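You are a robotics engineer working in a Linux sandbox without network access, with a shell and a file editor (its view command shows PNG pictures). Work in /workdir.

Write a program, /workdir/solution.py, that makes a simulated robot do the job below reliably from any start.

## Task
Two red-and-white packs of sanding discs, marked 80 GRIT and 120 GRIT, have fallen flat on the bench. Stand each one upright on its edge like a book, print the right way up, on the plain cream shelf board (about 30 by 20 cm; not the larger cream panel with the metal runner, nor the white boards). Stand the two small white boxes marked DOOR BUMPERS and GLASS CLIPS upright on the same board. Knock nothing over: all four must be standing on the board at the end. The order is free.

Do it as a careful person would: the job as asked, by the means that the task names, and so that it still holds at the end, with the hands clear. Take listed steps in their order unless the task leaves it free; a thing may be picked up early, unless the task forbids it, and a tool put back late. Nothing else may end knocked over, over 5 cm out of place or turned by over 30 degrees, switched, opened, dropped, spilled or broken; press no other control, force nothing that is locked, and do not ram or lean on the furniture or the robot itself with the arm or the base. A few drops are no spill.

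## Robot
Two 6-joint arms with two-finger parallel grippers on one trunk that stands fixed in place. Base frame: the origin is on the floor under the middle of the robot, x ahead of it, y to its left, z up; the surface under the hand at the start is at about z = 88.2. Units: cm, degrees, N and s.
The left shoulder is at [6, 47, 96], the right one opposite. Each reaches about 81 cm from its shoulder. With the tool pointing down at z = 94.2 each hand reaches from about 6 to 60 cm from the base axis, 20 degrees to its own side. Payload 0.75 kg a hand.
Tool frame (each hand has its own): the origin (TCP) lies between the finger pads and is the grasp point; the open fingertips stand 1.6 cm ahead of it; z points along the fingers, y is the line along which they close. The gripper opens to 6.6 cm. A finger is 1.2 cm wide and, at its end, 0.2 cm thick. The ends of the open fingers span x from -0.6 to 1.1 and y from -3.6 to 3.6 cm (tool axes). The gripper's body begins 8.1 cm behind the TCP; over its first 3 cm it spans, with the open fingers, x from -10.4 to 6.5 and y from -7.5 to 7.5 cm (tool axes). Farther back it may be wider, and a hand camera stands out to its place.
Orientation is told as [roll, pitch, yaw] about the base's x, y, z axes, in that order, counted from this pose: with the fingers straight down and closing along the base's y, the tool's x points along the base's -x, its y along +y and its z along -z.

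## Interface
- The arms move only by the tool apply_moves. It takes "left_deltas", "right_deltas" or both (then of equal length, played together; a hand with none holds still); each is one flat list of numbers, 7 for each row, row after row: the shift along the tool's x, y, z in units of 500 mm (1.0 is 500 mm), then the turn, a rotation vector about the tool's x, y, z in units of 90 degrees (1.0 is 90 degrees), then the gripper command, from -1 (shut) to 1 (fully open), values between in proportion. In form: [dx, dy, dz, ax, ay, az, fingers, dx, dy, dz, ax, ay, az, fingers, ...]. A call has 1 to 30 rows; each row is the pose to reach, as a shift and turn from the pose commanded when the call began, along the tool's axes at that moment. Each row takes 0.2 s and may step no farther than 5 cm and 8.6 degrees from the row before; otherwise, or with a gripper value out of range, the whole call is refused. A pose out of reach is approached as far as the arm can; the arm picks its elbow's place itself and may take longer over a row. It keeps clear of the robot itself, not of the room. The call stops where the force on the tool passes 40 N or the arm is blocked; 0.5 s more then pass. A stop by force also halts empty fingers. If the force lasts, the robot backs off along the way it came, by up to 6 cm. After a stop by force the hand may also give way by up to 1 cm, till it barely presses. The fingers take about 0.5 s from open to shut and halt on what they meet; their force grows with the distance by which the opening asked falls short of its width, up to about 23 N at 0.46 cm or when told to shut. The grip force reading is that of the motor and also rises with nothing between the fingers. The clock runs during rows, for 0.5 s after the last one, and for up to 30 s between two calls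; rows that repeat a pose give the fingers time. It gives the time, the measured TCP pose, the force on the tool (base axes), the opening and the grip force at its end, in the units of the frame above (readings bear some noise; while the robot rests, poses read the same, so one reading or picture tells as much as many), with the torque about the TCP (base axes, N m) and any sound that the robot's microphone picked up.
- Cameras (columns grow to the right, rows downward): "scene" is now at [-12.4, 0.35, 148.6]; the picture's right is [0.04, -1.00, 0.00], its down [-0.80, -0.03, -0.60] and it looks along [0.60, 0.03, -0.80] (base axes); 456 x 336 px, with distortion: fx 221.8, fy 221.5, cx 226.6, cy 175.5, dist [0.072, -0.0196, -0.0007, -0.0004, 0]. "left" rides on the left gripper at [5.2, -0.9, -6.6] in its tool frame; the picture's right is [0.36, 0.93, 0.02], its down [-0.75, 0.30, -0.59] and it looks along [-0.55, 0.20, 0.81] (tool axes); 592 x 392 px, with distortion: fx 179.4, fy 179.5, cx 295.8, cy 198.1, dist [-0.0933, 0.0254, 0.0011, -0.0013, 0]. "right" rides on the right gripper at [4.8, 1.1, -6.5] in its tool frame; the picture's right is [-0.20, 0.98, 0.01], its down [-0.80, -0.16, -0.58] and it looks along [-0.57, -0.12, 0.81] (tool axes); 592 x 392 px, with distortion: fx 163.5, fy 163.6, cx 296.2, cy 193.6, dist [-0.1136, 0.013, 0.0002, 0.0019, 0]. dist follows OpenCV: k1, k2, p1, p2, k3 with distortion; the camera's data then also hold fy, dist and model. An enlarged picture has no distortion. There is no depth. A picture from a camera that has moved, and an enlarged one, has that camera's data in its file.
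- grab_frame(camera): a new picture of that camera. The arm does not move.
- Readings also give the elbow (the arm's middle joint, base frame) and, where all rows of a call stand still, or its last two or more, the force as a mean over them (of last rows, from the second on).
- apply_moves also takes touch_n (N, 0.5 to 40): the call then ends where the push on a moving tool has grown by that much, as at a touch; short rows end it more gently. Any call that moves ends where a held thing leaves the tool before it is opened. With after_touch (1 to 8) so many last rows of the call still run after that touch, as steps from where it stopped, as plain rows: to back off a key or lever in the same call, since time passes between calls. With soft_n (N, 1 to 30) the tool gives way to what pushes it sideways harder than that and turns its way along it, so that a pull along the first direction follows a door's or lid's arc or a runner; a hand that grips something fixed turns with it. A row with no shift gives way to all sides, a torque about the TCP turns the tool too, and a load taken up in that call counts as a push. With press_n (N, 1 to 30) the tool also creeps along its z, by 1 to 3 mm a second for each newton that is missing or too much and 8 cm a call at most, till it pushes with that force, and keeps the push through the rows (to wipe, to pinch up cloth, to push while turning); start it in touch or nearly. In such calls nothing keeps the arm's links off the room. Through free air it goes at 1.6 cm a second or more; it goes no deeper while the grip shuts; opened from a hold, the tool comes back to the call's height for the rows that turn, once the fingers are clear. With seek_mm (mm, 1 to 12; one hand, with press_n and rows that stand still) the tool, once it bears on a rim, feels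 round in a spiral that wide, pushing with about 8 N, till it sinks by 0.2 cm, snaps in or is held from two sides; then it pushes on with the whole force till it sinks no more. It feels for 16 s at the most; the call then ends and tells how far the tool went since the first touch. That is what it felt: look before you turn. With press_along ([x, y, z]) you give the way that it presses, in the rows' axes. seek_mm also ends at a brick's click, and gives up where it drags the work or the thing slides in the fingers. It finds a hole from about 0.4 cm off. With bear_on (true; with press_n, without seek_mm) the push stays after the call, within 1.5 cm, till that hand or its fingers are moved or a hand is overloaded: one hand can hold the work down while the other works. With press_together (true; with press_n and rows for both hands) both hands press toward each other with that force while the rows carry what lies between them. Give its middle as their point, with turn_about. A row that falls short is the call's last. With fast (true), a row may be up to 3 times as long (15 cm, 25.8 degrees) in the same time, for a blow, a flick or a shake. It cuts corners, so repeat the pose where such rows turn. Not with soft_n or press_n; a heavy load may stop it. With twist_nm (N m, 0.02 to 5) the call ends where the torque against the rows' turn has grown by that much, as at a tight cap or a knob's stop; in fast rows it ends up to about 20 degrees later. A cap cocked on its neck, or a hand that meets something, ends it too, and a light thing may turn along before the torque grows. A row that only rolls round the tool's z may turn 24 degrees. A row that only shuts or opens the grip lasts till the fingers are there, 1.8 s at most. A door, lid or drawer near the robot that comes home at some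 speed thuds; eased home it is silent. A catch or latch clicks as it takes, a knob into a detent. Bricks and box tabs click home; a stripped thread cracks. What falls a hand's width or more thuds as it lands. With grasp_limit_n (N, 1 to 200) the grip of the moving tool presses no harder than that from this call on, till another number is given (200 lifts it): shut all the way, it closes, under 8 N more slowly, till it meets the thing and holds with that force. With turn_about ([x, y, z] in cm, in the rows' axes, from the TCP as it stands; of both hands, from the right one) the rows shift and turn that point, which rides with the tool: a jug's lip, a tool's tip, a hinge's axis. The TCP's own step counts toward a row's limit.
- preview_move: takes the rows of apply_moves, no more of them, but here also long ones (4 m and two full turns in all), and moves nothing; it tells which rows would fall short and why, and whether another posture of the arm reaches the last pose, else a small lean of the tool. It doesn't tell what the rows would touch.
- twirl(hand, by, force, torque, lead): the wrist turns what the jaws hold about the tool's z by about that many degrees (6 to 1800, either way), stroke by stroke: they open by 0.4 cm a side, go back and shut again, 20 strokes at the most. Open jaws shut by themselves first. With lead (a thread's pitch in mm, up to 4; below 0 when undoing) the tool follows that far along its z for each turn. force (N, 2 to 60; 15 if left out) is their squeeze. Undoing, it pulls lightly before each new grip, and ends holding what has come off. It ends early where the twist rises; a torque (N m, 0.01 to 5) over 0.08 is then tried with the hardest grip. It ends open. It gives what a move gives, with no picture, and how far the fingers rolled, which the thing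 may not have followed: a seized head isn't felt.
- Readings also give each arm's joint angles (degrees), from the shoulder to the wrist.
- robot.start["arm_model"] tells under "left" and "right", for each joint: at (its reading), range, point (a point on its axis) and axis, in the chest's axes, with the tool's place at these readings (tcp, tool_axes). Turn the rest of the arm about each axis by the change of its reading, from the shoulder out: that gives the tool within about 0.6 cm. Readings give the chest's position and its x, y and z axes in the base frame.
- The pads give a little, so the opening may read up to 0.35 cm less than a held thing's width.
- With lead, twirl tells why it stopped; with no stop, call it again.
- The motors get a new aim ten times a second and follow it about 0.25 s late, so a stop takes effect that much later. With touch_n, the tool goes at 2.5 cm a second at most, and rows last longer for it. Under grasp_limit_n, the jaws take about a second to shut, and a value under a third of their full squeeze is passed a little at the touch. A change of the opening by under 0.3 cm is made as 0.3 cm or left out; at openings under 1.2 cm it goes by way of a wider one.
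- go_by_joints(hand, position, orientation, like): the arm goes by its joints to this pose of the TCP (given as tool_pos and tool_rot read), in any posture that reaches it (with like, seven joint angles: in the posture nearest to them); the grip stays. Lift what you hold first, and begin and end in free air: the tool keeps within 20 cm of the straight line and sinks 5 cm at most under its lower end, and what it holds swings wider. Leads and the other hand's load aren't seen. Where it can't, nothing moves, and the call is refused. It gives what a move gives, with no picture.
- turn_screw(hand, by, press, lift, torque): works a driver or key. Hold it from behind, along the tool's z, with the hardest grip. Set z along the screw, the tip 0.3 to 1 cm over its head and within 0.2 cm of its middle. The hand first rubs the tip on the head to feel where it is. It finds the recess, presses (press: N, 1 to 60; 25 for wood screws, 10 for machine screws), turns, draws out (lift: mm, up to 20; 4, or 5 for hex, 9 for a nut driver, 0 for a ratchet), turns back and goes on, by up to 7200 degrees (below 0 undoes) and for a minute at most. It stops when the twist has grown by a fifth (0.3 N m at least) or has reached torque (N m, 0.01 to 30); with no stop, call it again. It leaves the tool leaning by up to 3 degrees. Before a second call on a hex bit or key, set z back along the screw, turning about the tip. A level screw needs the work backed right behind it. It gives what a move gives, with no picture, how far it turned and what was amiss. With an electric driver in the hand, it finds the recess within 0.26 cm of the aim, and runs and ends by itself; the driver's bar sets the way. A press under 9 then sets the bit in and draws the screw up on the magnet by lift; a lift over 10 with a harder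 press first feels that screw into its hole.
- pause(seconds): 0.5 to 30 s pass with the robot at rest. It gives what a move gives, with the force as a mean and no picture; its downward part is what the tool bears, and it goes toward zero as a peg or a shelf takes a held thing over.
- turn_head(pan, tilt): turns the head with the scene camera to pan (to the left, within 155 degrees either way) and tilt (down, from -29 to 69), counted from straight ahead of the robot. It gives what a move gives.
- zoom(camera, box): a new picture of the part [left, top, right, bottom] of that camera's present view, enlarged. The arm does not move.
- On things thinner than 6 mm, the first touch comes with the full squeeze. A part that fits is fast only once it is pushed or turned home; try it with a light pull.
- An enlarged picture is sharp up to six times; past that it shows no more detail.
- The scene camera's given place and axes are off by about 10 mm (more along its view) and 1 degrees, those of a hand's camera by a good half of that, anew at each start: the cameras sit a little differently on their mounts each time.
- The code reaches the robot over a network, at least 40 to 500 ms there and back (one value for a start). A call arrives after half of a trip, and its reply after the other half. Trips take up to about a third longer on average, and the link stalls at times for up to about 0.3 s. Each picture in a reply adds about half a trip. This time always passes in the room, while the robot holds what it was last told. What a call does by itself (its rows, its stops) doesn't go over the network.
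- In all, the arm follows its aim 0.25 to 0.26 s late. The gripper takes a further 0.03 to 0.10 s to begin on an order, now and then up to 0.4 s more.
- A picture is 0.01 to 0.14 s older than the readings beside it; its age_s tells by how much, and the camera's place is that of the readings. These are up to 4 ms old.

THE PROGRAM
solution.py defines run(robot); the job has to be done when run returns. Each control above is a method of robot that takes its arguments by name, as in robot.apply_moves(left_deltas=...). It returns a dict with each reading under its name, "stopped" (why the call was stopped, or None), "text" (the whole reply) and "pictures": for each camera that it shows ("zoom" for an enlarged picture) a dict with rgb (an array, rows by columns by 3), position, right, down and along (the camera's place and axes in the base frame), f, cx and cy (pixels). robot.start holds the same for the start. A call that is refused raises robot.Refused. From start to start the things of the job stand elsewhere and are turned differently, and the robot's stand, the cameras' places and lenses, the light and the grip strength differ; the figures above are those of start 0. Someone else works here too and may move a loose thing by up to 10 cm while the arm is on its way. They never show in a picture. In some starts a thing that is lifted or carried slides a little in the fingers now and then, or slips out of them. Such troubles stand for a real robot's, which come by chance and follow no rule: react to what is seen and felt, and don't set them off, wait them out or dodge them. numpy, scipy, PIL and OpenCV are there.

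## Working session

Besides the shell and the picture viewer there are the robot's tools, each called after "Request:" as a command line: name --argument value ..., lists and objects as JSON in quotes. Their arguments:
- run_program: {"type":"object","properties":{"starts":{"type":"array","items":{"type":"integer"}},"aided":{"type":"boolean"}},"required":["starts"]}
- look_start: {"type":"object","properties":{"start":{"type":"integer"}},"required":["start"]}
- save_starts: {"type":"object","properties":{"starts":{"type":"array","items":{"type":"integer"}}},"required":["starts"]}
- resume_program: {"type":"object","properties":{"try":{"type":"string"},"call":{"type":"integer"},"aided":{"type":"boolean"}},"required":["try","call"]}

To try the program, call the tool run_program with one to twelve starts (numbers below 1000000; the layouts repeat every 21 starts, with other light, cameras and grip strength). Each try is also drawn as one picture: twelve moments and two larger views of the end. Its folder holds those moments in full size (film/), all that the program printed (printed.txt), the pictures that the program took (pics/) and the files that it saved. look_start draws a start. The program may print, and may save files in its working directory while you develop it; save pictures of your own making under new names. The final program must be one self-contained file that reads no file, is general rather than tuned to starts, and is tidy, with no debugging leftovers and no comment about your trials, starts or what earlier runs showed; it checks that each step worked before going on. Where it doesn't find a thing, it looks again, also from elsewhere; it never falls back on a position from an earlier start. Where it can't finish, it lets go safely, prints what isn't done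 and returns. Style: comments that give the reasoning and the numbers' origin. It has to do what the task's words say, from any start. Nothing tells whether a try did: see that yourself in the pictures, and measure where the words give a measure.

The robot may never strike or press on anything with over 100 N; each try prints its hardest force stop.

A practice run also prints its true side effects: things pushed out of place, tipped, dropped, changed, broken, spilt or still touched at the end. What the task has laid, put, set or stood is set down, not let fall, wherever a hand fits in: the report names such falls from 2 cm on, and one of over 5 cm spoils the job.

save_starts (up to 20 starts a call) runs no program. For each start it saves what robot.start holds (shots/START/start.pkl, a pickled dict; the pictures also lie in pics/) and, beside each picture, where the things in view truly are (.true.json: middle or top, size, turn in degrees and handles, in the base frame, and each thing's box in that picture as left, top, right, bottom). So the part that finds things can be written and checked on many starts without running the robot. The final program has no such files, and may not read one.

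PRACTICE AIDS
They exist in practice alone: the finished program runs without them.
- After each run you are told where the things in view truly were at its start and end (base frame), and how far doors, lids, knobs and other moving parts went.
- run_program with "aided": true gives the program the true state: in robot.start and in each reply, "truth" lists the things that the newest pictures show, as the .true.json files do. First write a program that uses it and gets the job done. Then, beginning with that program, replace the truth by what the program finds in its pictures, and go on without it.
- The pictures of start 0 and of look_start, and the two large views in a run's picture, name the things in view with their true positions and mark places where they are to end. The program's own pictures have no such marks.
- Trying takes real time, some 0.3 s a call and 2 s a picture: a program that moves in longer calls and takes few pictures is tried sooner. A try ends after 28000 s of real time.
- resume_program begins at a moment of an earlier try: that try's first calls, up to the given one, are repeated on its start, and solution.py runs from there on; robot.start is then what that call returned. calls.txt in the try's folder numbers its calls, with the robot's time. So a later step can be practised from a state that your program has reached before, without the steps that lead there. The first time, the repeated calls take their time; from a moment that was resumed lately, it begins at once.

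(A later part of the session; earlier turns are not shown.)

```bash
cd /workdir && ls && wc -l src/*.py dev/*.py && cat mk.sh && cat src/a_geometry.py src/b_vision.py
```

```text
__pycache__
dev
mk.sh
mont.py
pics
runs
shots
solution.py
src
src_old
start0
t1.py
t10.py
t11.py
t2.py
t3.py
t4.py
t5.py
t6.py
t7.py
t8.py
t9.py
tt.py
v
  136 src/a_geometry.py
  341 src/b_vision.py
  244 src/c_arm.py
  182 src/d_bench.py
  255 src/e_plan.py
  160 src/f_job.py
   86 dev/base0.py
   10 dev/draw.py
   67 dev/exp1.py
   19 dev/exp2.py
   23 dev/spy.py
   43 dev/trace.py
 1566 total
#!/bin/sh
cd /workdir; cat src/[a-z]_*.py dev/spy.py dev/trace.py "$@" > solution.py; python3 -m py_compile solution.py
from functools import lru_cache
from itertools import product

import cv2
import numpy as np
from scipy.optimize import least_squares
from scipy.spatial.transform import Rotation

# ----------------------------------------------------------------------------------------------
# Geometry. Poses are 4 x 4 matrices; lengths are in cm and angles in degrees throughout.
# ----------------------------------------------------------------------------------------------

X, Y, UP = np.eye(3)


def unit(v):
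    return v / np.maximum(np.linalg.norm(v, axis=-1, keepdims=True), 1e-9)


def ramp(value, zero, one):
    """0 at `zero`, 1 at `one`, linear between: a soft threshold."""
    return np.clip((value - zero) / (one - zero), 0, 1)


def turn(vector):
    """Rotation matrix (or matrices) of a rotation vector."""
    return Rotation.from_rotvec(np.array(vector, float), degrees=True).as_matrix()


def turn_vector(matrix):
    return Rotation.from_matrix(matrix).as_rotvec(degrees=True)


def about(axis, angle):
    """Rotation matrices about one axis, for an angle or an array of them."""
    cross, angle = np.cross(np.eye(3), axis), np.radians(angle)[..., None, None]
    return np.eye(3) + np.sin(angle) * cross + (1 - np.cos(angle)) * (cross @ cross)


def heading(v):
    return np.degrees(np.arctan2(v[1], v[0]))


def frame(rotation, position):
    pose = np.zeros(np.broadcast_shapes(np.shape(rotation)[:-2], np.shape(position)[:-1]) + (4, 4))
    pose[..., :3, :3], pose[..., :3, 3], pose[..., 3, 3] = rotation, position, 1
    return pose


def inverse(pose):
    back = np.swapaxes(pose[..., :3, :3], -1, -2)
    return frame(back, -(back @ pose[..., :3, 3:])[..., 0])


def shifted(pose, by):
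    return frame(pose[..., :3, :3], pose[..., :3, 3] + by)


def turned(pose, vector, pivot):
    """The pose turned by a rotation vector about a point."""
    rotation = turn(vector)
    return frame(rotation, pivot - rotation @ pivot) @ pose


def placed(pose, points):
    """Points given in the pose's own frame (of one pose or of many), in the outer frame."""
    return points @ np.swapaxes(pose[..., :3, :3], -1, -2) + pose[..., None, :3, 3]


def gap(a, b):
    """Distance and angle between two poses."""
    step = inverse(a) @ b
    return np.linalg.norm(step[..., :3, 3], axis=-1), np.linalg.norm(turn_vector(step[..., :3, :3]), axis=-1)


def blend(a, b, share):
    """The pose that share of the way from a to b."""
    step = inverse(a) @ b
    return a @ frame(turn(share * turn_vector(step[:3, :3])), share * step[:3, 3])


def sweep(*poses):
    """Poses along straight lines through these, at most 1.5 cm and 5 degrees apart."""
    steps = [poses[0][None]]
    for a, b in zip(poses, poses[1:]):
        cm, degrees = gap(a, b)
        steps.append(blend(a, b, np.linspace(0, 1, int(max(cm / 1.5, degrees / 5)) + 2)[1:, None]))
    return np.concatenate(steps)


def grid(*axes):
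    return np.stack(np.meshgrid(*axes, indexing='ij'), -1).reshape(-1, len(axes)).astype(float)


CORNERS = grid((-1, 1), (-1, 1), (-1, 1))


class Thing:
    """A block. Its own x, y and z lie along its width, its thickness and its print's way up."""

    def __init__(self, kind, size, pose):
        self.kind, self.size, self.pose = kind, np.array(size, float), pose

    def at(self, pose):
        return Thing(self.kind, self.size, pose)

    @property
    def middle(self):
        return self.pose[..., :3, 3]

    @property
    def corners(self):
        return placed(self.pose, CORNERS * self.size / 2)

    @property
    def bottom(self):
        return self.corners[..., 2].min(-1)

    @property
    def lies_flat(self):
        return abs(self.pose[2, 1]) > 0.7

    def distance(self, points):
        """Of the points from its surface; below 0 inside."""
        beyond = abs(placed(inverse(self.pose), points)) - self.size / 2
        return np.linalg.norm(np.maximum(beyond, 0), axis=-1) + np.minimum(beyond.max(-1), 0)

    def separation(self, other):
        """The widest gap between it and another block, along the faces' normals."""
        def beyond_faces(a, b):
            pose = inverse(a.pose) @ b.pose
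            return (abs(pose[..., :3, 3]) - abs(pose[..., :3, :3]) @ b.size / 2 - a.size / 2).max(-1)

        return np.maximum(beyond_faces(self, other), beyond_faces(other, self))


# ----------------------------------------------------------------------------------------------
# Seeing. Packs, boxes and the board are all blocks. A random search over the colours of a
# block's faces finds it roughly, then a fit to its edges finds it to about a pixel.
# ----------------------------------------------------------------------------------------------

class Kind:
    """The look of a block, in coordinates from -1 to 1 along its width, thickness and height.

    A carton has a band of ink at the top of its front and back and a stripe of it along its
    top, so the ink also tells which way up the print is.
    """

    def __init__(self, name, size, ink=None):
        self.name, self.size, self.ink = name, np.array(size), ink
        faces = [side * axis for axis in np.eye(3) for side in (1, -1)]

        # Spots on the faces, placed clear of the ink's borders.
        steps = (-0.85, -0.45, 0, 0.45, 0.85), (-0.72, 0, 0.72), (-0.8, -0.3, 0.3, 0.65, 0.87)
        spots = [(p, n) for n in faces for p in grid(*[(k,) if k else s for k, s in zip(n, steps)])]
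        self.spot, self.spot_face = map(np.array, zip(*spots))
        self.spot_ink = self.inked(self.spot, self.spot_face)

        # Marks along the edges, each with the face on either side and the way into that side.
        lines = [(a + b, np.cross(a, b), (a, b), (-b, -a))
                 for i, a in enumerate(faces) for b in faces[:i] if a @ b == 0]
        rim = [(mid + t * way, sides) for mid, way, sides, _ in lines for t in (-0.75, 0, 0.75)]
        self.rim, self.rim_faces = map(np.array, zip(*rim))
        if ink:
            lines += [(UP + s * STRIPE * Y, X, (UP, UP), (Y, -Y)) for s in (1, -1)]
            lines += [(s * Y + BAND * UP, X, (s * Y, s * Y), (UP, -UP)) for s in (1, -1)]
        marks = [(mid + t * way, way, sides, inward) for mid, way, sides, inward in lines
                 for t in np.linspace(-0.9, 0.9, int(6 + abs(way @ self.size)))]
        self.mark, self.mark_way, self.mark_faces, self.mark_inward = map(np.array, zip(*marks))
        self.mark_ink = self.inked(self.mark[:, None] + 0.01 * self.mark_inward, self.mark_faces)

    def inked(self, point, face):
        stripe = (face[..., 2] > 0) & (abs(point[..., 1]) < STRIPE)
        band = (face[..., 1] != 0) & (point[..., 2] > BAND)
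        return (stripe | band) & (self.ink is not None)


# Measured in enlarged pictures: the stripe is 38 % of a carton's thickness and the band is the
# top 24 % of its height. The sizes are only first guesses; each thing is measured when found.
STRIPE, BAND = 0.38, 0.52
PACK = Kind('pack of sanding discs', (13.5, 3.0, 14.0), 'red')
BOX = Kind('small box', (9.0, 5.0, 11.0), 'green')
BOARD = Kind('shelf board', (30.0, 20.0, 1.8))

# The bench's wood reflects this share of what the cream board does, in red, green and blue.
# There is wood in every picture, so it serves to take out each camera's colour cast.
WOOD = np.array([0.755, 0.67, 0.545])

RANDOM = np.random.default_rng(0)


def camera_pose(picture):
    axes = np.column_stack([picture['right'], picture['down'], picture['along']])
    return frame(Rotation.from_matrix(axes).as_matrix(), picture['position'])


def sample(image, pixels, outside=0):
    flat = np.clip(pixels, -1e4, 1e4).astype(np.float32).reshape(len(pixels), -1, 2)
    values = cv2.remap(image, flat, None, cv2.INTER_LINEAR, borderValue=(outside,) * 4)
    return values.reshape(pixels.shape[:-1] + image.shape[2:])


class View:
    """A picture, its camera, and its colours as they would be with the board for white."""

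    def __init__(self, picture, pose, white=None):
        self.pose = pose
        self.focal = np.array([picture['f'], picture.get('fy', picture['f'])])
        self.centre = np.array([picture['cx'], picture['cy']])
        self.dist = np.array(picture.get('dist', np.zeros(5)), float)
        rgb = cv2.GaussianBlur(np.asarray(picture['rgb'], np.float32), (0, 0), 0.7)
        self.clear = np.ones(rgb.shape[:2], np.float32)     # 0 where the robot is in the way
        self.white = self.white_by_wood(rgb) if white is None else white
        self.rgb = (rgb / self.white).astype(np.float32)

        # Log ratios don't change with shade. Typical (redness, yellowness, light):
        # card (0, -0.05, 0.1), wood (0.11, 0.2, -0.4), red ink (0.64, 0.2, -1.1),
        # green ink (-0.23, 0.1, -0.6). The limits lie between these.
        red, green, blue = cv2.split(np.log(self.rgb + 0.03))
        redness, yellowness, self.light = red - green, green - blue, green
        self.tint = redness - 0.55 * yellowness     # 0 for wood, and for card lit by the wood
        self.ink = {
            'red': ramp(self.tint, 0.1, 0.3) * ramp(self.light, -2.8, -2.3),
            'green': (ramp(self.tint, -0.06, -0.16) * ramp(redness, 0.08, 0)
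                      * ramp(yellowness, -0.12, -0.02) * ramp(self.light, -2.2, -1.7)),
            None: np.zeros_like(red)}
        self.pale = (ramp(redness + yellowness, 0.29, 0.12) * ramp(abs(self.tint), 0.16, 0.08)
                     * ramp(self.light, -1.6, -1.1))
        self.bright = self.pale * ramp(self.light, -0.7, -0.3)      # card or board facing up

    def white_by_wood(self, rgb):
        # Most of what lies within the arms' reach at about the bench's height is bare wood.
        pixels = self.pixels(grid(np.arange(30, 70, 2), np.arange(-50, 51, 2), (88,)))
        return np.median(sample(rgb, pixels)[sample(self.clear, pixels) > 0.99], axis=0) / WOOD

    def project(self, points):
        """Pixels of points in the camera's frame; far outside the picture if they can't show."""
        depth = np.maximum(points[..., 2], 0.01)
        x, y = points[..., 0] / depth, points[..., 1] / depth
        r2 = np.minimum(x * x + y * y, 4.0)     # the lens model is of no use farther out
        k1, k2, p1, p2, k3 = self.dist
        gain = np.where(r2 < 4.0, 1 + r2 * (k1 + r2 * (k2 + r2 * k3)), 10)
        bent = (x * gain + 2 * p1 * x * y + p2 * (r2 + 2 * x * x),
                y * gain + 2 * p2 * x * y + p1 * (r2 + 2 * y * y))
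        return np.stack(bent, -1) * self.focal + self.centre

    def pixels(self, points):
        return self.project(placed(inverse(self.pose), points))

    def hide(self, points):
        """Marks what a convex body covers."""
        pixels = np.clip(self.pixels(points), -3000, 3000).astype(np.int32)
        cv2.fillConvexPoly(self.clear, cv2.convexHull(pixels), 0)

    def hide_before(self, thing, others):
        """Marks what those of the other things cover that stand between it and the camera."""
        spots = placed(thing.pose, thing.kind.mark[::3] * thing.size / 2)
        rays = spots + unit(self.pose[:3, 3] - spots) * np.arange(1, 30)[:, None, None]
        for other in others:
            if other is not thing and (thing.kind is BOARD or other.distance(rays).min() < 0):
                self.hide(other.corners)

    def on_level(self, pixels, height):
        """Where the pixels' rays meet that height."""
        lens = np.array([[self.focal[0], 0, self.centre[0]], [0, self.focal[1], self.centre[1]], UP])
        flat = cv2.undistortPoints(np.array(pixels, float).reshape(-1, 1, 2), lens, self.dist)[:, 0]
        rays = np.column_stack([flat, np.ones(len(flat))]) @ self.pose[:3, :3].T
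        return self.pose[:3, 3] + rays * ((height - self.pose[2, 3]) / np.minimum(rays[:, 2], -0.01))[:, None]


def colour_score(view, kind, sizes, poses):
    """How well the colours agree with the block at each pose (camera frame); 2 at best."""
    half = np.reshape(sizes, (-1, 1, 3)) / 2
    eye = -np.einsum('nij,ni->nj', poses[:, :3, :3], poses[:, :3, 3])

    def facing(points, faces):
        return (eye @ faces.T - (points * faces).sum(-1)) / np.linalg.norm(eye, axis=1)[:, None]

    def mean(values, weights):
        return (values * weights).sum(1) / (weights.sum(1) + 0.05)

    def colours(points):
        return np.moveaxis(sample(maps, view.project(placed(poses, points))), -1, 0)

    maps = np.dstack([view.ink[kind.ink], view.pale, view.bright, view.clear]) * view.clear[..., None]
    spots, rim = kind.spot * half, kind.rim * half
    shown = np.clip(facing(spots, kind.spot_face), 0, 0.6)
    outline = facing(rim, kind.rim_faces[:, 0]) * facing(rim, kind.rim_faces[:, 1]) < 0
    ink, pale, bright, clear = colours(spots)
    card = np.where(view.pose[2, :3] @ poses[:, :3, :3] @ kind.spot_face.T > 0.7, bright, pale)
    out_ink, out_pale, _, _ = colours(rim + 0.7 * kind.rim_faces.sum(1))    # beside the outline
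    unseen = 0.4 * (1 - clear)      # what can't be seen counts neither for nor against
    return (mean(ink - 0.5 * card + unseen, shown * kind.spot_ink)
            + mean(card - ink + unseen, shown * ~kind.spot_ink)
            - mean(out_ink + (0.4 if kind.ink else 1) * out_pale, outline))


def search(score, guesses, spread):
    """The best parameters found by breeding from the best guesses, and their score.

    spread holds the first step for each parameter, or rows of steps in several together.
    """
    spread = np.diag(spread) if np.ndim(spread) == 1 else spread
    for shrink in (1, 0.75, 0.55, 0.4, 0.3, 0.2, 0.12):
        best = guesses[np.argsort(-score(guesses))[:40]]
        young = np.repeat(best, 10, axis=0)
        guesses = np.vstack([best, young + shrink * RANDOM.normal(size=young.shape) @ spread])
    scores = score(guesses)
    return guesses[scores.argmax()], scores.max()


def colour_steps(view, pixels, outward, offsets, suits):
    """For each mark and each offset along its normal, how much like its edge that looks (0 to 1).

    suits(inner, outer) rates the colours at pixels on both sides of a step.
    """
    step = outward[:, None]
    line = pixels[:, None] + step * offsets[:, None]
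    inner, outer = sample(view.rgb, line - 0.7 * step), sample(view.rgb, line + 0.7 * step)
    slope = np.linalg.norm(inner - outer, axis=-1)
    peak = slope >= cv2.dilate(slope, np.ones((1, 7), np.uint8))
    peak[:, [0, -1]] = False
    contrast = slope / (0.1 + np.linalg.norm(inner + outer, axis=-1) / 2)
    clear = sample(view.clear, line - 3 * step) * sample(view.clear, line + 3 * step) > 0.99
    return peak * clear * ramp(contrast, 0.015, 0.08) * suits(line - 2 * step, line + 2 * step)


def fit_marks(view, marks, x, mean, sigma, reaches):
    """Moves the parameters x, believed to be mean +- sigma, till a model's edges lie on the picture's.

    marks(x) gives a function from parameters to the pixels of the marks that show at x, their
    outward normals and their rating of colours. Edges are sought within each of the reaches
    (pixels) in turn. Returns x and the share of the marks that lie on an edge.
    """
    x, sigma = np.array(x, float), np.array(sigma, float)
    for reach in reaches:
        locate, outward, suits = marks(x)
        pixels = locate(x)
        seen = sample(view.clear, pixels) > 0.99 if len(pixels) else np.zeros(0)
        if seen.sum() < 20:
            return x, 0.0
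        rows, offsets = np.arange(len(pixels)), np.arange(-reach, reach + 0.01, 0.25)
        steps = colour_steps(view, pixels, outward, offsets, suits) * seen[:, None]
        slopes = np.column_stack([((locate(x + d) - pixels) * outward).sum(1) * 1000
                                  for d in np.diag(sigma / 1000)]) * seen[:, None]
        pull = (mean - x) / sigma

        # First the move that suits all marks together, so that print or a neighbouring edge
        # can't capture a part of them; then least squares on the steps nearest to that.
        width = 0.6 + reach / 8
        nearness = np.minimum(steps @ np.exp(-((offsets[:, None] - offsets) / width) ** 2), 1)
        nearness[:, [0, -1]] = 0

        def score(moves):
            index = np.clip(np.rint((moves @ slopes.T + reach) * 4), 0, len(offsets) - 1)
            return nearness[rows, index.astype(int)].sum(1) - ((moves - pull) ** 2).sum(1)

        stiffness = slopes.T @ slopes / seen.sum() / (reach / 8) ** 2 + np.eye(len(x))
        spread = np.linalg.cholesky(np.linalg.inv(stiffness)).T
        guesses = RANDOM.normal(size=(1500, len(x))) @ spread * np.linspace(0, 2, 1500)[:, None]
        move, _ = search(score, guesses, 0.7 * spread)
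        for _ in range(4):
            trust = steps * np.exp(-((offsets - (slopes @ move)[:, None]) / (1.5 * width)) ** 2)
            offset, trust = offsets[trust.argmax(1)], trust.max(1)
            move = np.linalg.solve(slopes.T @ (slopes * trust[:, None]) + np.eye(len(x)),
                                   slopes.T @ (offset * trust) + pull)
        x += move * sigma
    return x, ((abs(offset - slopes @ move) < 1.3) & (trust > 0.1))[seen].mean()


def fit_block(view, kind, model, x, mean, sigma, reaches=(20, 12, 6, 3)):
    """Edge fit of a block; model(x) gives its pose in the camera's frame and its size."""
    sign = -1 if kind.ink == 'green' else 1

    def marks(now):
        pose, size = model(now)
        to_eye = unit(inverse(pose)[:3, 3] - kind.mark * size / 2)
        shown = (kind.mark_faces * to_eye[:, None]).sum(-1) > 0.1      # not just grazed
        keep = np.flatnonzero(shown.any(1) & ~(shown & kind.mark_ink).all(1))
        side = (shown * (1 + kind.mark_ink)).argmax(1)[keep]            # the inner side: ink first
        inked, crease = kind.mark_ink[keep, side][:, None], shown[keep].all(1)[:, None]

        def locate(trial, by=0):
            pose, size = model(trial)
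            return view.project(placed(pose, kind.mark[keep] * size / 2 + by))

        def suits(inner, outer):
            ink = ramp(sign * (sample(view.tint, inner) - sample(view.tint, outer)), 0.02, 0.1)
            no_ink = (1 - sample(view.ink[kind.ink], inner)) * (1 - sample(view.ink[kind.ink], outer))
            pale_in, pale_out = sample(view.pale, inner), sample(view.pale, outer)
            beyond = np.where(crease, pale_out, 1 - pale_out)       # more card, or likely wood
            return np.where(inked, ink, no_ink * (0.4 + 0.6 * pale_in) * (0.5 + 0.5 * beyond))

        pixels = locate(now)
        normal = unit(locate(now, 0.02 * kind.mark_way[keep]) - pixels)[:, ::-1] * (1, -1)
        inward = locate(now, 0.02 * kind.mark_inward[keep, side]) - pixels
        return locate, -normal * np.sign((normal * inward).sum(1))[:, None], suits

    return fit_marks(view, marks, x, mean, sigma, reaches)


def best_of(tries, attempt, enough=0.9):
    """The best result of a few attempts, each giving (result, support)."""
    best = attempt()
    for _ in range(tries - 1):
        if best[1] >= enough:
            break
        best = max(best, attempt(), key=lambda found: found[1])
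    return best


# The outline of a fingertip as the hand's camera sees it: outer edge, end and inner edge, in tool
# axes with y counted from the pad. Fitted once to pictures of the gripper.
FINGER_OUTLINE = np.array([[[1.60, 1.17, -1.4], [0.85, 0.27, 1.6]],
                           [[0.85, 0.04, 1.6], [-0.11, 0.04, 1.6]],
                           [[-0.11, 0.04, 1.6], [-1.12, 0.30, -1.4]]])
MIRROR = np.array([1, -1, 1])


def fit_mount(view, mount, opening):
    """The hand camera's true pose in the tool's frame, from where it sees the open fingertips."""
    ends = FINGER_OUTLINE + opening / 2 * Y
    way = np.tile(ends[:, 1] - ends[:, 0], (10, 1))
    points = np.linspace(ends[:, 0], ends[:, 1], 12)[1:-1].reshape(-1, 3)
    points, way = np.vstack([points, points * MIRROR]), np.vstack([way, -way * MIRROR])

    def moved(x):
        return frame(mount[:3, :3] @ turn(x[3:]), mount[:3, 3] + x[:3])

    def locate(x, by=0):
        return view.project(placed(inverse(moved(x)), points + by))

    def dark_inside(inner, outer):
        dark = sample(view.light, inner)
        return ramp(dark, -0.9, -1.3) * ramp(sample(view.light, outer) - dark, 0.2, 0.7)

    def marks(x):
        return locate, unit(locate(x, 0.01 * way) - locate(x))[:, ::-1] * (-1, 1), dark_inside

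    sigma = np.array([0.5, 0.5, 0.6, 0.4, 0.4, 0.4])    # as much as a hand's camera may be off
    x, support = best_of(12, lambda: fit_marks(view, marks, RANDOM.normal(size=6) * sigma,
                                               np.zeros(6), sigma, (24, 12, 6, 3)))
    return moved(x), support


def hide_fingers(view, mount, opening):
    """Marks what the fingers cover in a hand's picture."""
    ends = FINGER_OUTLINE + opening / 2 * Y
    for side in (np.ones(3), MIRROR):
        (outer, a), _, (b, inner) = view.project(placed(inverse(mount), ends * side))
        wedge = np.array([a + 8 * (outer - a), a, b, b + 8 * (inner - b)])
        cv2.fillPoly(view.clear, [np.rint(wedge).astype(np.int32)], 0)


def fit_near(view, thing, sigma, pivot):
    """A thing's pose as this view has it, and the fit's support.

    It is sought round where it should be, within about sigma: three shifts, and three turns
    about the pivot.
    """
    kind, size, sigma = thing.kind, thing.size, np.array(sigma, float)

    def seen(x):
        return inverse(view.pose) @ shifted(turned(thing.pose, x[..., 3:], pivot), x[..., :3])

    def score(xs):
        return colour_score(view, kind, size, seen(xs)) - 0.02 * ((xs / sigma) ** 2).sum(1)

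    def attempt():
        rough, _ = search(score, RANDOM.normal(size=(1500, 6)) * sigma, 0.35 * sigma)
        x, support = fit_block(view, kind, lambda x: (seen(x), size), rough, np.zeros(6), sigma)
        looks_right = colour_score(view, kind, size, seen(x)[None])[0] > (0.8 if kind.ink else 0.2)
        return view.pose @ seen(x), support * (looks_right and abs(x / sigma).max() < 4)

    return best_of(4, attempt, 0.8)
```

```bash
cd /workdir && cat src/c_arm.py src/d_bench.py
```

```text
# ----------------------------------------------------------------------------------------------
# The arms. Ways are worked out in joint angles, so that every row is known to be within reach.
# Joints here are waist, shoulder, elbow, forearm roll, wrist pitch and wrist roll, all counted
# in the right arm's sense.
# ----------------------------------------------------------------------------------------------

# From robot.start["arm_model"]: the distances between the joints, and the upper arm's crank.
UPPER_ARM, FOREARM, HAND, CRANK = 30.59, 30.0, 19.97, 11.25
# The joints' ranges, cut short of the stretched elbow and the straight wrist, where a small
# step of the tool needs a large one of the joints.
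LOWEST = np.array([-174, -103, 17, -174, 5, -174])
HIGHEST = np.array([174, 69, 168, 174, 125, 174])
# From readings set against commands: each joint sags by so much, and trails by so much more or less.
SAG, STICTION = np.array([0, 0.8, 0.4, 0, 0, 0]), np.array([0.2, 0.7, 0.5, 0.2, 0.25, 0.2])
FINGERS_DOWN = np.diag([-1.0, 1.0, -1.0])
FULL_OPENING = 6.6
SQUEEZE = 15        # N; ten times a carton's weight, and two thirds of the full grip
TIP = np.array([0.35, 0, 1.6])      # midway between the fingertips, from FINGER_OUTLINE


class Trouble(Exception):
    """A step didn't work out; the bench has to be looked at afresh."""


def forward(joints):
    """The tool's pose, counted from the shoulder, for one set of joint angles or many."""
    waist, shoulder, elbow, roll, pitch, twist = np.moveaxis(joints, -1, 0)
    upper, fore = (about(UP, waist) @ about(Y, shoulder + bend) for bend in (CRANK, elbow))
    tool = fore @ about(UP, roll) @ about(Y, pitch) @ about(UP, twist)
    return frame(tool, (UPPER_ARM * upper + FOREARM * fore + HAND * tool)[..., 2])


def backward(pose):
    """Joint angles for one pose or many, counted from the shoulder; stretched if out of reach."""
    def acos(value):
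        return np.degrees(np.arccos(np.clip(value, -1, 1)))

    def atan(y, x):
        return np.degrees(np.arctan2(y, x))

    wrist = pose[..., :3, 3] - HAND * pose[..., :3, 2]
    span = np.linalg.norm(wrist, axis=-1)
    waist = atan(wrist[..., 1], wrist[..., 0])
    shoulder = (acos(wrist[..., 2] / span) - CRANK
                - acos((UPPER_ARM ** 2 + span ** 2 - FOREARM ** 2) / (2 * UPPER_ARM * span)))
    elbow = acos((span ** 2 - UPPER_ARM ** 2 - FOREARM ** 2) / (2 * UPPER_ARM * FOREARM)) + CRANK
    rest = about(Y, -shoulder - elbow) @ about(UP, -waist) @ pose[..., :3, :3]
    return np.stack([waist, shoulder, elbow, atan(rest[..., 1, 2], rest[..., 0, 2]),
                     acos(rest[..., 2, 2]), atan(rest[..., 2, 1], -rest[..., 2, 0])], -1)


def leeway(joints):
    """Degrees to the nearest joint limit; below 0 if out of reach.

    The last degrees of a stretching elbow add little reach, so they count for less.
    """
    return np.minimum((joints - LOWEST) * (1, 1, 0.4, 1, 1, 1), HIGHEST - joints).min(-1)


def block_points(low, high, step=2.5):
    return grid(*[np.linspace(a, b, int(np.ceil((b - a) / step)) + 1) for a, b in zip(low, high)])


# The hand's bulk in tool axes, from the robot's description and from pictures of it: the rail
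# that carries the fingers, the bracket on its back and the wrist.
HAND_PARTS = [block_points((-3.2, -7.5, -12), (3.2, 7.5, -8.1)),
              block_points((-10.4, -2.6, -14), (-3.2, 2.6, -8.1)),
              block_points((-3.3, -3.3, -23), (3.3, 3.3, -12), 4)]
# A finger is a wedge: (z, half its width, inner face, outer face), y counted from the pad.
FINGER = np.array([(TIP[0] + side * half, y, z) for side in (-1, 0, 1) for z, half, *faces in
                   ((1.6, 0.5, 0, 0.3), (0, 0.95, 0.15, 0.75), (-2, 1.55, 0.35, 1.4),
                    (-4.5, 2.4, 0.6, 2.4), (-8, 2.4, 0.6, 2.4)) for y in faces])


class Arm:
    """One arm. Poses given to it are true ones, in the frame of the scene camera's survey.

    The readings are off by a fixed angle in each joint, and the survey by a shift. Both are
    learned from what the hand's camera sees.
    """

    def __init__(self, robot, side):
        self.robot, self.side = robot, side
        start = robot.start
        self.shoulder = np.add(start['chest position'], start['arm_model'][side]['point'][1])
        # Parked, the hand hangs 28 cm over the bench, out of the scene camera's way.
        self.parked = np.array([15.0 if side == 'left' else -15.0, -15, 85, 0, 110, 0])
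        self.bias, self.offset, self.sightings = np.zeros(6), np.zeros(3), []
        self.read(start)
        self.aim, self.asked = self.joints, FULL_OPENING
        view = View(start['pictures'][side], camera_pose(start['pictures'][side]))
        self.white = view.white
        self.mount, _ = fit_mount(view, inverse(self.pose) @ view.pose, self.opening)
        self.hand = np.vstack(self.hand_parts(FULL_OPENING))

    def read(self, reply):
        rotation = Rotation.from_euler('xyz', reply[self.side + '_tool_rot'], degrees=True).as_matrix()
        self.joints = backward(frame(rotation @ FINGERS_DOWN, reply[self.side + '_tool_pos'] - self.shoulder))
        self.opening = reply[self.side + '_gripper_width']
        self.force = np.array(reply[self.side + '_force'])

    def pose_at(self, joints):
        return shifted(forward(joints + self.bias), self.shoulder + self.offset)

    def joints_for(self, pose):
        return backward(shifted(pose, -self.shoulder - self.offset)) - self.bias

    @property
    def pose(self):
        return self.pose_at(self.joints)

    def learn(self, joints, true_pose):
        """Takes in that the tool is truly at this pose when the joints read so."""
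        self.sightings.append((joints, true_pose))
        sigma = np.array([1.2, 0.7, 0.7, 3, 2.5, 4, 1.5, 1.5, 1.5])     # biases, then the shift

        def misfit(x):
            self.bias, self.offset = np.split(x * sigma, [6])
            errors = [x]
            for reading, seen in self.sightings:
                pose = self.pose_at(reading)
                trust = 2 if seen is true_pose else 1
                errors += [trust * (pose - seen)[:3, 3] / 0.4,
                           trust * turn_vector(pose[:3, :3] @ seen[:3, :3].T) / 1.4]
            return np.concatenate(errors)

        misfit(least_squares(misfit, np.r_[self.bias, self.offset] / sigma, ftol=1e-3).x)
        self.offset += (true_pose - self.pose_at(joints))[:3, 3]    # exact where it is needed next

    def hand_parts(self, opening):
        finger = FINGER + opening / 2 * Y
        camera = placed(self.mount, CORNERS * 1.0 - 0.8 * UP)     # a small cube behind its lens
        return [finger, finger * MIRROR, camera] + HAND_PARTS

    def parts(self):
        """Points of the hand's and the arm's parts as they are now, each part roughly convex."""
        tool, shoulder = self.pose, self.shoulder + self.offset
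        wrist = tool[:3, 3] - HAND * tool[:3, 2]
        elbow = shoulder + UPPER_ARM * (about(UP, self.joints[0]) @ about(Y, self.joints[1] + CRANK))[:, 2]
        links = [(np.linspace(a, b, 7)[:, None] + 2.6 * CORNERS).reshape(-1, 3)
                 for a, b in ((wrist, elbow), (elbow, shoulder))]
        return [placed(tool, part) for part in self.hand_parts(self.opening)] + links

    def room_to_body(self, joints):
        """How far the hand is from where the robot would halt it, for its deck or the arm's base.

        As preview_move tells, the deck begins 11.8 cm under the shoulder and ends 12.5 cm ahead
        of it, and the base takes up 10 cm round it.
        """
        x, y, z = np.moveaxis(placed(forward(joints), self.hand), -1, 0)
        return np.minimum(np.maximum(z + 11.8, x - 12.5), np.hypot(x, y) - 10).min(-1)

    def can_follow(self, poses, spare=0):
        """Whether the tool can go through these poses with so many degrees to spare."""
        joints = self.joints_for(poses)
        return (leeway(joints).min() > spare and abs(np.diff(joints, axis=0)).max() < 30
                and self.room_to_body(joints).min() > spare / 10)

    def view_of(self, picture):
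        view = View(picture, self.pose @ self.mount, self.white)
        hide_fingers(view, self.mount, self.opening)
        return view

    def look(self):
        return self.view_of(self.robot.grab_frame(camera=self.side)['pictures'][self.side])

    def play(self, rows, **options):
        """One call of apply_moves through these joint angles."""
        steps = inverse(forward(self.aim)) @ forward(rows)
        numbers = np.c_[steps[:, :3, 3] / 50, turn_vector(steps[:, :3, :3]) / 90,
                        np.full(len(rows), 2 * self.asked / FULL_OPENING - 1)]
        if 'press_n' in options:
            options['press_along'] = (-self.pose[2, :3]).tolist()       # straight down
        reply = self.robot.apply_moves(**{self.side + '_deltas': numbers.ravel().tolist()}, **options)
        self.read(reply)
        self.aim = rows[-1]
        if reply['stopped'] or 'out of reach' in reply['text']:
            self.aim = self.joints      # the robot then counts the next rows from where it has got to
            raise Trouble(reply['stopped'] or 'the arm fell short')

    def follow(self, way, pace, **options):
        """Moves through a list of joint angles, at `pace` cm a row or less."""
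        way = np.vstack([self.aim, way])
        fine = np.vstack([np.linspace(a, b, int(abs(b - a).max() / 2) + 2) for a, b in zip(way, way[1:])])
        cm, degrees = gap(forward(fine[:-1]), forward(fine[1:]))
        swing = min(7.8, 2.6 * pace)        # a row may turn the tool by 8.6 degrees at most
        # A large joint that swings fast reads as a force on the tool, and would stop the call.
        joint = (abs(np.diff(fine, axis=0)) / (0.7, 0.7, 0.7, 1.2, 1.2, 1.2)).max(1)
        done = np.r_[0, np.cumsum(np.max([cm / pace, degrees / swing, joint / swing], axis=0))]
        steps = np.r_[0.5, np.ones(max(0, int(np.ceil(done[-1] - 1)))), 0.5]     # ease in and out
        marks = np.cumsum(steps) / steps.sum() * done[-1]
        rows = np.column_stack([np.interp(marks, done, column) for column in fine.T])
        for first in range(0, len(rows), 30):
            self.play(rows[first:first + 30], **options)

    def move(self, poses, pace, **options):
        """Moves the tool through poses that lie close together."""
        if not self.can_follow(poses, -1):
            raise Trouble('the way is out of reach')
        joints = self.joints_for(poses)
        lead = STICTION * np.clip(20 * unit(np.diff(joints, axis=0)), -1, 1) - SAG
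        self.follow(np.clip(joints[1:] + lead, LOWEST, HIGHEST), pace, **options)

    def step_to(self, pose):
        """A short step that also makes up for how far the soft joints trail their aim."""
        self.follow(np.clip(self.aim + self.joints_for(pose) - self.joints, LOWEST, HIGHEST), 1.0)

    def settle(self, pose):
        for _ in range(4):
            cm, degrees = gap(self.pose, pose)
            if cm < 0.15 and degrees < 1:
                return
            self.step_to(pose)
        if gap(self.pose, pose)[0] > 0.8:
            raise Trouble('the hand is held back')

    def grip(self, opening):
        self.asked = opening
        self.play(np.array([self.aim] * 3), grasp_limit_n=SQUEEZE)

    def raised(self, joints):
        """The same posture with the forearm as high as when parked."""
        return np.r_[joints[0], self.parked[1:3], joints[3:]]

    def way_up(self, pose):
        """From a pose to 12 cm over it, or as high as the arm reaches."""
        ways = (sweep(pose, shifted(pose, cm * UP)) for cm in (12, 8, 4))
        return next((way for way in ways if self.can_follow(way, 2)), sweep(pose, pose))

    def swing_to(self, pose):
        """From the parked place: round at that height, then down."""
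        joints = self.joints_for(self.way_up(pose)[::-1])
        self.follow([self.raised(joints[0]), *joints], 4.0)

    def park(self):
        joints = self.joints_for(self.way_up(self.pose_at(self.aim)))
        self.follow([*joints, self.raised(joints[-1]), self.parked], 4.5)
        # Rows count from the pose last commanded, which can't be read. This call sets it outright.
        pose = shifted(forward(self.parked), self.shoulder)
        angles = Rotation.from_matrix(pose[:3, :3] @ FINGERS_DOWN).as_euler('xyz', degrees=True)
        self.read(self.robot.go_by_joints(hand=self.side, position=pose[:3, 3].tolist(),
                                          orientation=angles.tolist()))


# ----------------------------------------------------------------------------------------------
# The bench, as the scene camera sees it.
# ----------------------------------------------------------------------------------------------

# The ways in which a carton can rest.
UPRIGHT, FLAT, ON_SIDE, ON_HEAD = np.eye(3), turn(90 * X), turn(90 * Y), turn(180 * X)


def resting(spots, rest, size, level):
    """The pose of a block that rests on a level at (x, y, yaw); of one such spot or of many."""
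    height = level + abs(rest[2]) @ np.transpose(size) / 2
    return frame(about(UP, spots[..., 2]) @ rest, spots[..., :3] * (1, 1, 0) + np.multiply.outer(height, UP))


class Bench:
    """The board, the bench's height and front edge, and the cartons."""

    def __init__(self, robot, arms):
        self.robot, self.arms = robot, arms
        self.correction, self.white, self.things = np.eye(4), None, []
        self.face(0, 48)

    def face(self, pan, tilt):
        self.robot.turn_head(pan=pan, tilt=tilt)
        self.whole = self.view_of(self.robot.grab_frame(camera='scene')['pictures']['scene'])

    def view_of(self, picture):
        view = View(picture, camera_pose(picture) @ self.correction, self.white)
        self.white = view.white
        for arm in self.arms:
            for part in arm.parts():
                view.hide(part)
        return view

    def close_up(self, point, radius):
        """An enlarged picture that shows so many cm round a point."""
        rows, columns = self.whole.clear.shape
        depth = placed(inverse(self.whole.pose), point[None])[0, 2]
        half = min(self.whole.focal[1] * radius / depth, rows / 2 - 1) * np.array([columns / rows, 1])
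        centre = np.clip(self.whole.pixels(point[None])[0], half, (columns, rows) - half - 1)
        box = [int(n) for n in (*centre - half, *centre + half)]
        return self.view_of(self.robot.zoom(camera='scene', box=box)['pictures']['zoom'])

    def overview(self):
        """All of the bench that the arms reach."""
        return self.close_up(self.whole.on_level([self.whole.centre], 88)[0], 45)

    def find_board(self, overview):
        """Finds the board, and from its known size the camera's tilt and the bench's height."""
        def rough_score(spots):
            poses = inverse(overview.pose) @ resting(spots, UPRIGHT, BOARD.size, 88)
            return colour_score(overview, BOARD, BOARD.size, poses)

        def camera(x):
            return turned(view.pose, (x[4], x[5], 0), view.pose[:3, 3])

        def model(x):
            return inverse(camera(x)) @ resting(x, UPRIGHT, BOARD.size, x[3]), BOARD.size

        spots = grid(np.arange(25, 70, 2.5), np.arange(-35, 36, 2.5), np.arange(0, 180, 15))
        for _ in range(3):
            spot, _ = search(rough_score, spots, (1.5, 1.5, 8))
            view = self.close_up(np.r_[spot[:2], 89], 19)
            guess = np.r_[spot, 88, 0, 0]
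            x, support = best_of(4, lambda: fit_block(view, BOARD, model, guess, guess, (5, 5, 10, 1.5, 1, 1)))
            # The larger panel fits only as a board that is much nearer than the bench can be.
            if support > 0.8 and abs(x[3] - 88) < 6 and abs(x[4:]).max() < 3.5:
                self.correction = self.correction @ inverse(view.pose) @ camera(x)
                self.whole.pose = overview.pose = camera(x)
                self.level, self.shelf = x[3], x[3] + BOARD.size[2]
                self.board = Thing(BOARD, BOARD.size, resting(x, UPRIGHT, BOARD.size, x[3]))
                return True
            spots = spots[np.linalg.norm(spots[:, :2] - spot[:2], axis=1) > 12]
        return False

    def find_edge(self, overview):
        """The front edge is the line where the lit top gives way to the shaded front."""
        along = np.arange(-50, 50, 1.0)

        def step(lines):
            points = np.stack(np.broadcast_arrays(lines[:, :1] + lines[:, 1:] * along, along, self.level), -1)
            front, top, farther = (np.exp(sample(overview.light, overview.pixels(points + d * X), -9))
                                   for d in (-0.35, 0.35, 2.0))
            return (np.clip(top - front, -0.3, 0.3) * (np.minimum(top, farther) > 0.35)).mean(1)

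        lines = grid(np.arange(10, self.board.corners[:, 0].min() + 4, 0.5), np.arange(-0.25, 0.25, 0.0125))
        (x, slope), contrast = search(step, lines, (0.3, 0.007))
        self.edge, self.outward = np.array([x, 0, self.level]), unit(np.array([-1, slope, 0]))
        self.top = Thing(None, (100, 300, 20), frame(about(UP, heading(self.outward)),
                                                     self.edge - 50 * self.outward - 10 * UP))
        return contrast > 0.08

    def overhang(self, points):
        return (points - self.edge) @ self.outward

    def rough_place(self, view, kind, size, rest, level):
        """The spot (x, y, yaw, scale) that best suits the ink in view, and its score."""
        ink = np.argwhere(cv2.blur(view.ink[kind.ink] * view.clear, (2, 2)) > 0.5)[:, ::-1]
        ground = view.on_level(ink, level + size[2] / 2) if len(ink) else np.zeros((0, 3))
        ink = ink[(ground[:, 0] < 92) & (abs(ground[:, 1]) < 65) & (self.overhang(ground) < 16)]
        if len(ink) < 5:
            return None, -1.0

        # Each guess lays some inked spot of the carton on some inked pixel. Pixels in a large
        # patch are drawn less often, so that a small patch gets its turn too.
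        cells = ink // 16 @ (1, 1000)
        _, cell, count = np.unique(cells, return_inverse=True, return_counts=True)
        pixels = RANDOM.choice(ink, 3000, p=count[cell] ** -0.5 / (count[cell] ** -0.5).sum())
        spots = np.c_[np.zeros((3000, 2)), RANDOM.uniform(0, 360, 3000), np.ones(3000)]
        inked = RANDOM.choice(kind.spot[kind.spot_ink], 3000) * size / 2
        inked = placed(resting(spots, rest, size, level), inked[:, None])[:, 0]
        spots[:, :2] = (view.on_level(pixels, inked[:, 2]) - inked)[:, :2]

        def score(spots):
            sizes = spots[:, 3:] * size
            poses = inverse(view.pose) @ resting(spots, rest, sizes, level)
            return colour_score(view, kind, sizes, poses) - 10 * (spots[:, 3] - 1) ** 2

        return search(score, spots, (1, 1, 8, 0.02))

    def exact_place(self, view, kind, size, rest, level, measure):
        """The carton that rests so in this view, and the fit's support."""
        def model(x):
            sized = size * (1 + x[3] + x[4:])
            return inverse(view.pose) @ resting(x, rest, sized, level), sized

        spot, score = self.rough_place(view, kind, size, rest, level)
        if score < 0.6:
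            return None, 0.0
        # Sizes vary by some percent, mostly all together; a pack's thickness varies by itself.
        loose = np.array([0.06, 0.01, 0.05 if kind is PACK else 0.01, 0.01]) * (1 if measure else 0.01)
        guess = np.r_[spot[:3], np.zeros(4)]
        x, support = fit_block(view, kind, model, guess, guess, np.r_[3, 3, 10, loose])
        pose, sized = model(x)
        looks_right = colour_score(view, kind, sized, pose[None])[0] > 0.8
        return Thing(kind, sized if measure else size, view.pose @ pose), support * looks_right

    def find(self, kind, known=None, overview=None):
        """Searches the whole bench for a known thing, or for one more of this kind."""
        size = kind.size if known is None else known.size
        rests = (UPRIGHT, FLAT, ON_SIDE, ON_HEAD)
        others = [thing for thing in self.things if thing is not known]
        overview = overview or self.overview()
        for other in others:
            overview.hide(other.corners)
        for _ in range(3):
            places = [(*self.rough_place(overview, kind, size, rest, self.level), rest) for rest in rests]
            spot, score, rest = max(places, key=lambda place: place[1])
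            if score < 0.6:
                break
            rough = Thing(kind, size, resting(spot, rest, size, self.level))
            view = self.close_up(rough.middle, 13)
            for other in others:
                if other.kind is kind or other.middle[0] < rough.middle[0]:
                    view.hide(other.corners)
            levels = [self.level] + [self.shelf] * int(self.board.distance(rough.corners).min() < 1)
            thing, support = max((self.exact_place(view, kind, size, rest, level, known is None)
                                  for rest in rests for level in levels), key=lambda found: found[1])
            if support > 0.7:
                return thing
            overview.hide(rough.corners)
        return None

    def look_again(self, thing, sigma):
        """The pose of a thing that is near where it is believed to be; None if it isn't seen there."""
        view = self.close_up(thing.middle, 19 if thing is self.board else 13)
        view.hide_before(thing, self.things)
        pose, support = fit_near(view, thing, sigma, thing.middle)
        return pose if support > 0.65 else None

    def margin(self, thing):
        """How far inside the board's rim a thing is."""
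        corners = placed(inverse(self.board.pose), thing.corners)
        return (self.board.size / 2 - abs(corners))[..., :2].min((-1, -2))

    def stands_on_board(self, thing):
        return thing.pose[2, 2] > 0.99 and abs(thing.bottom - self.shelf) < 0.9 and self.margin(thing) > 0

    def obstacles(self, thing):
        return [self.top, self.board] + [other for other in self.things if other is not thing]
```

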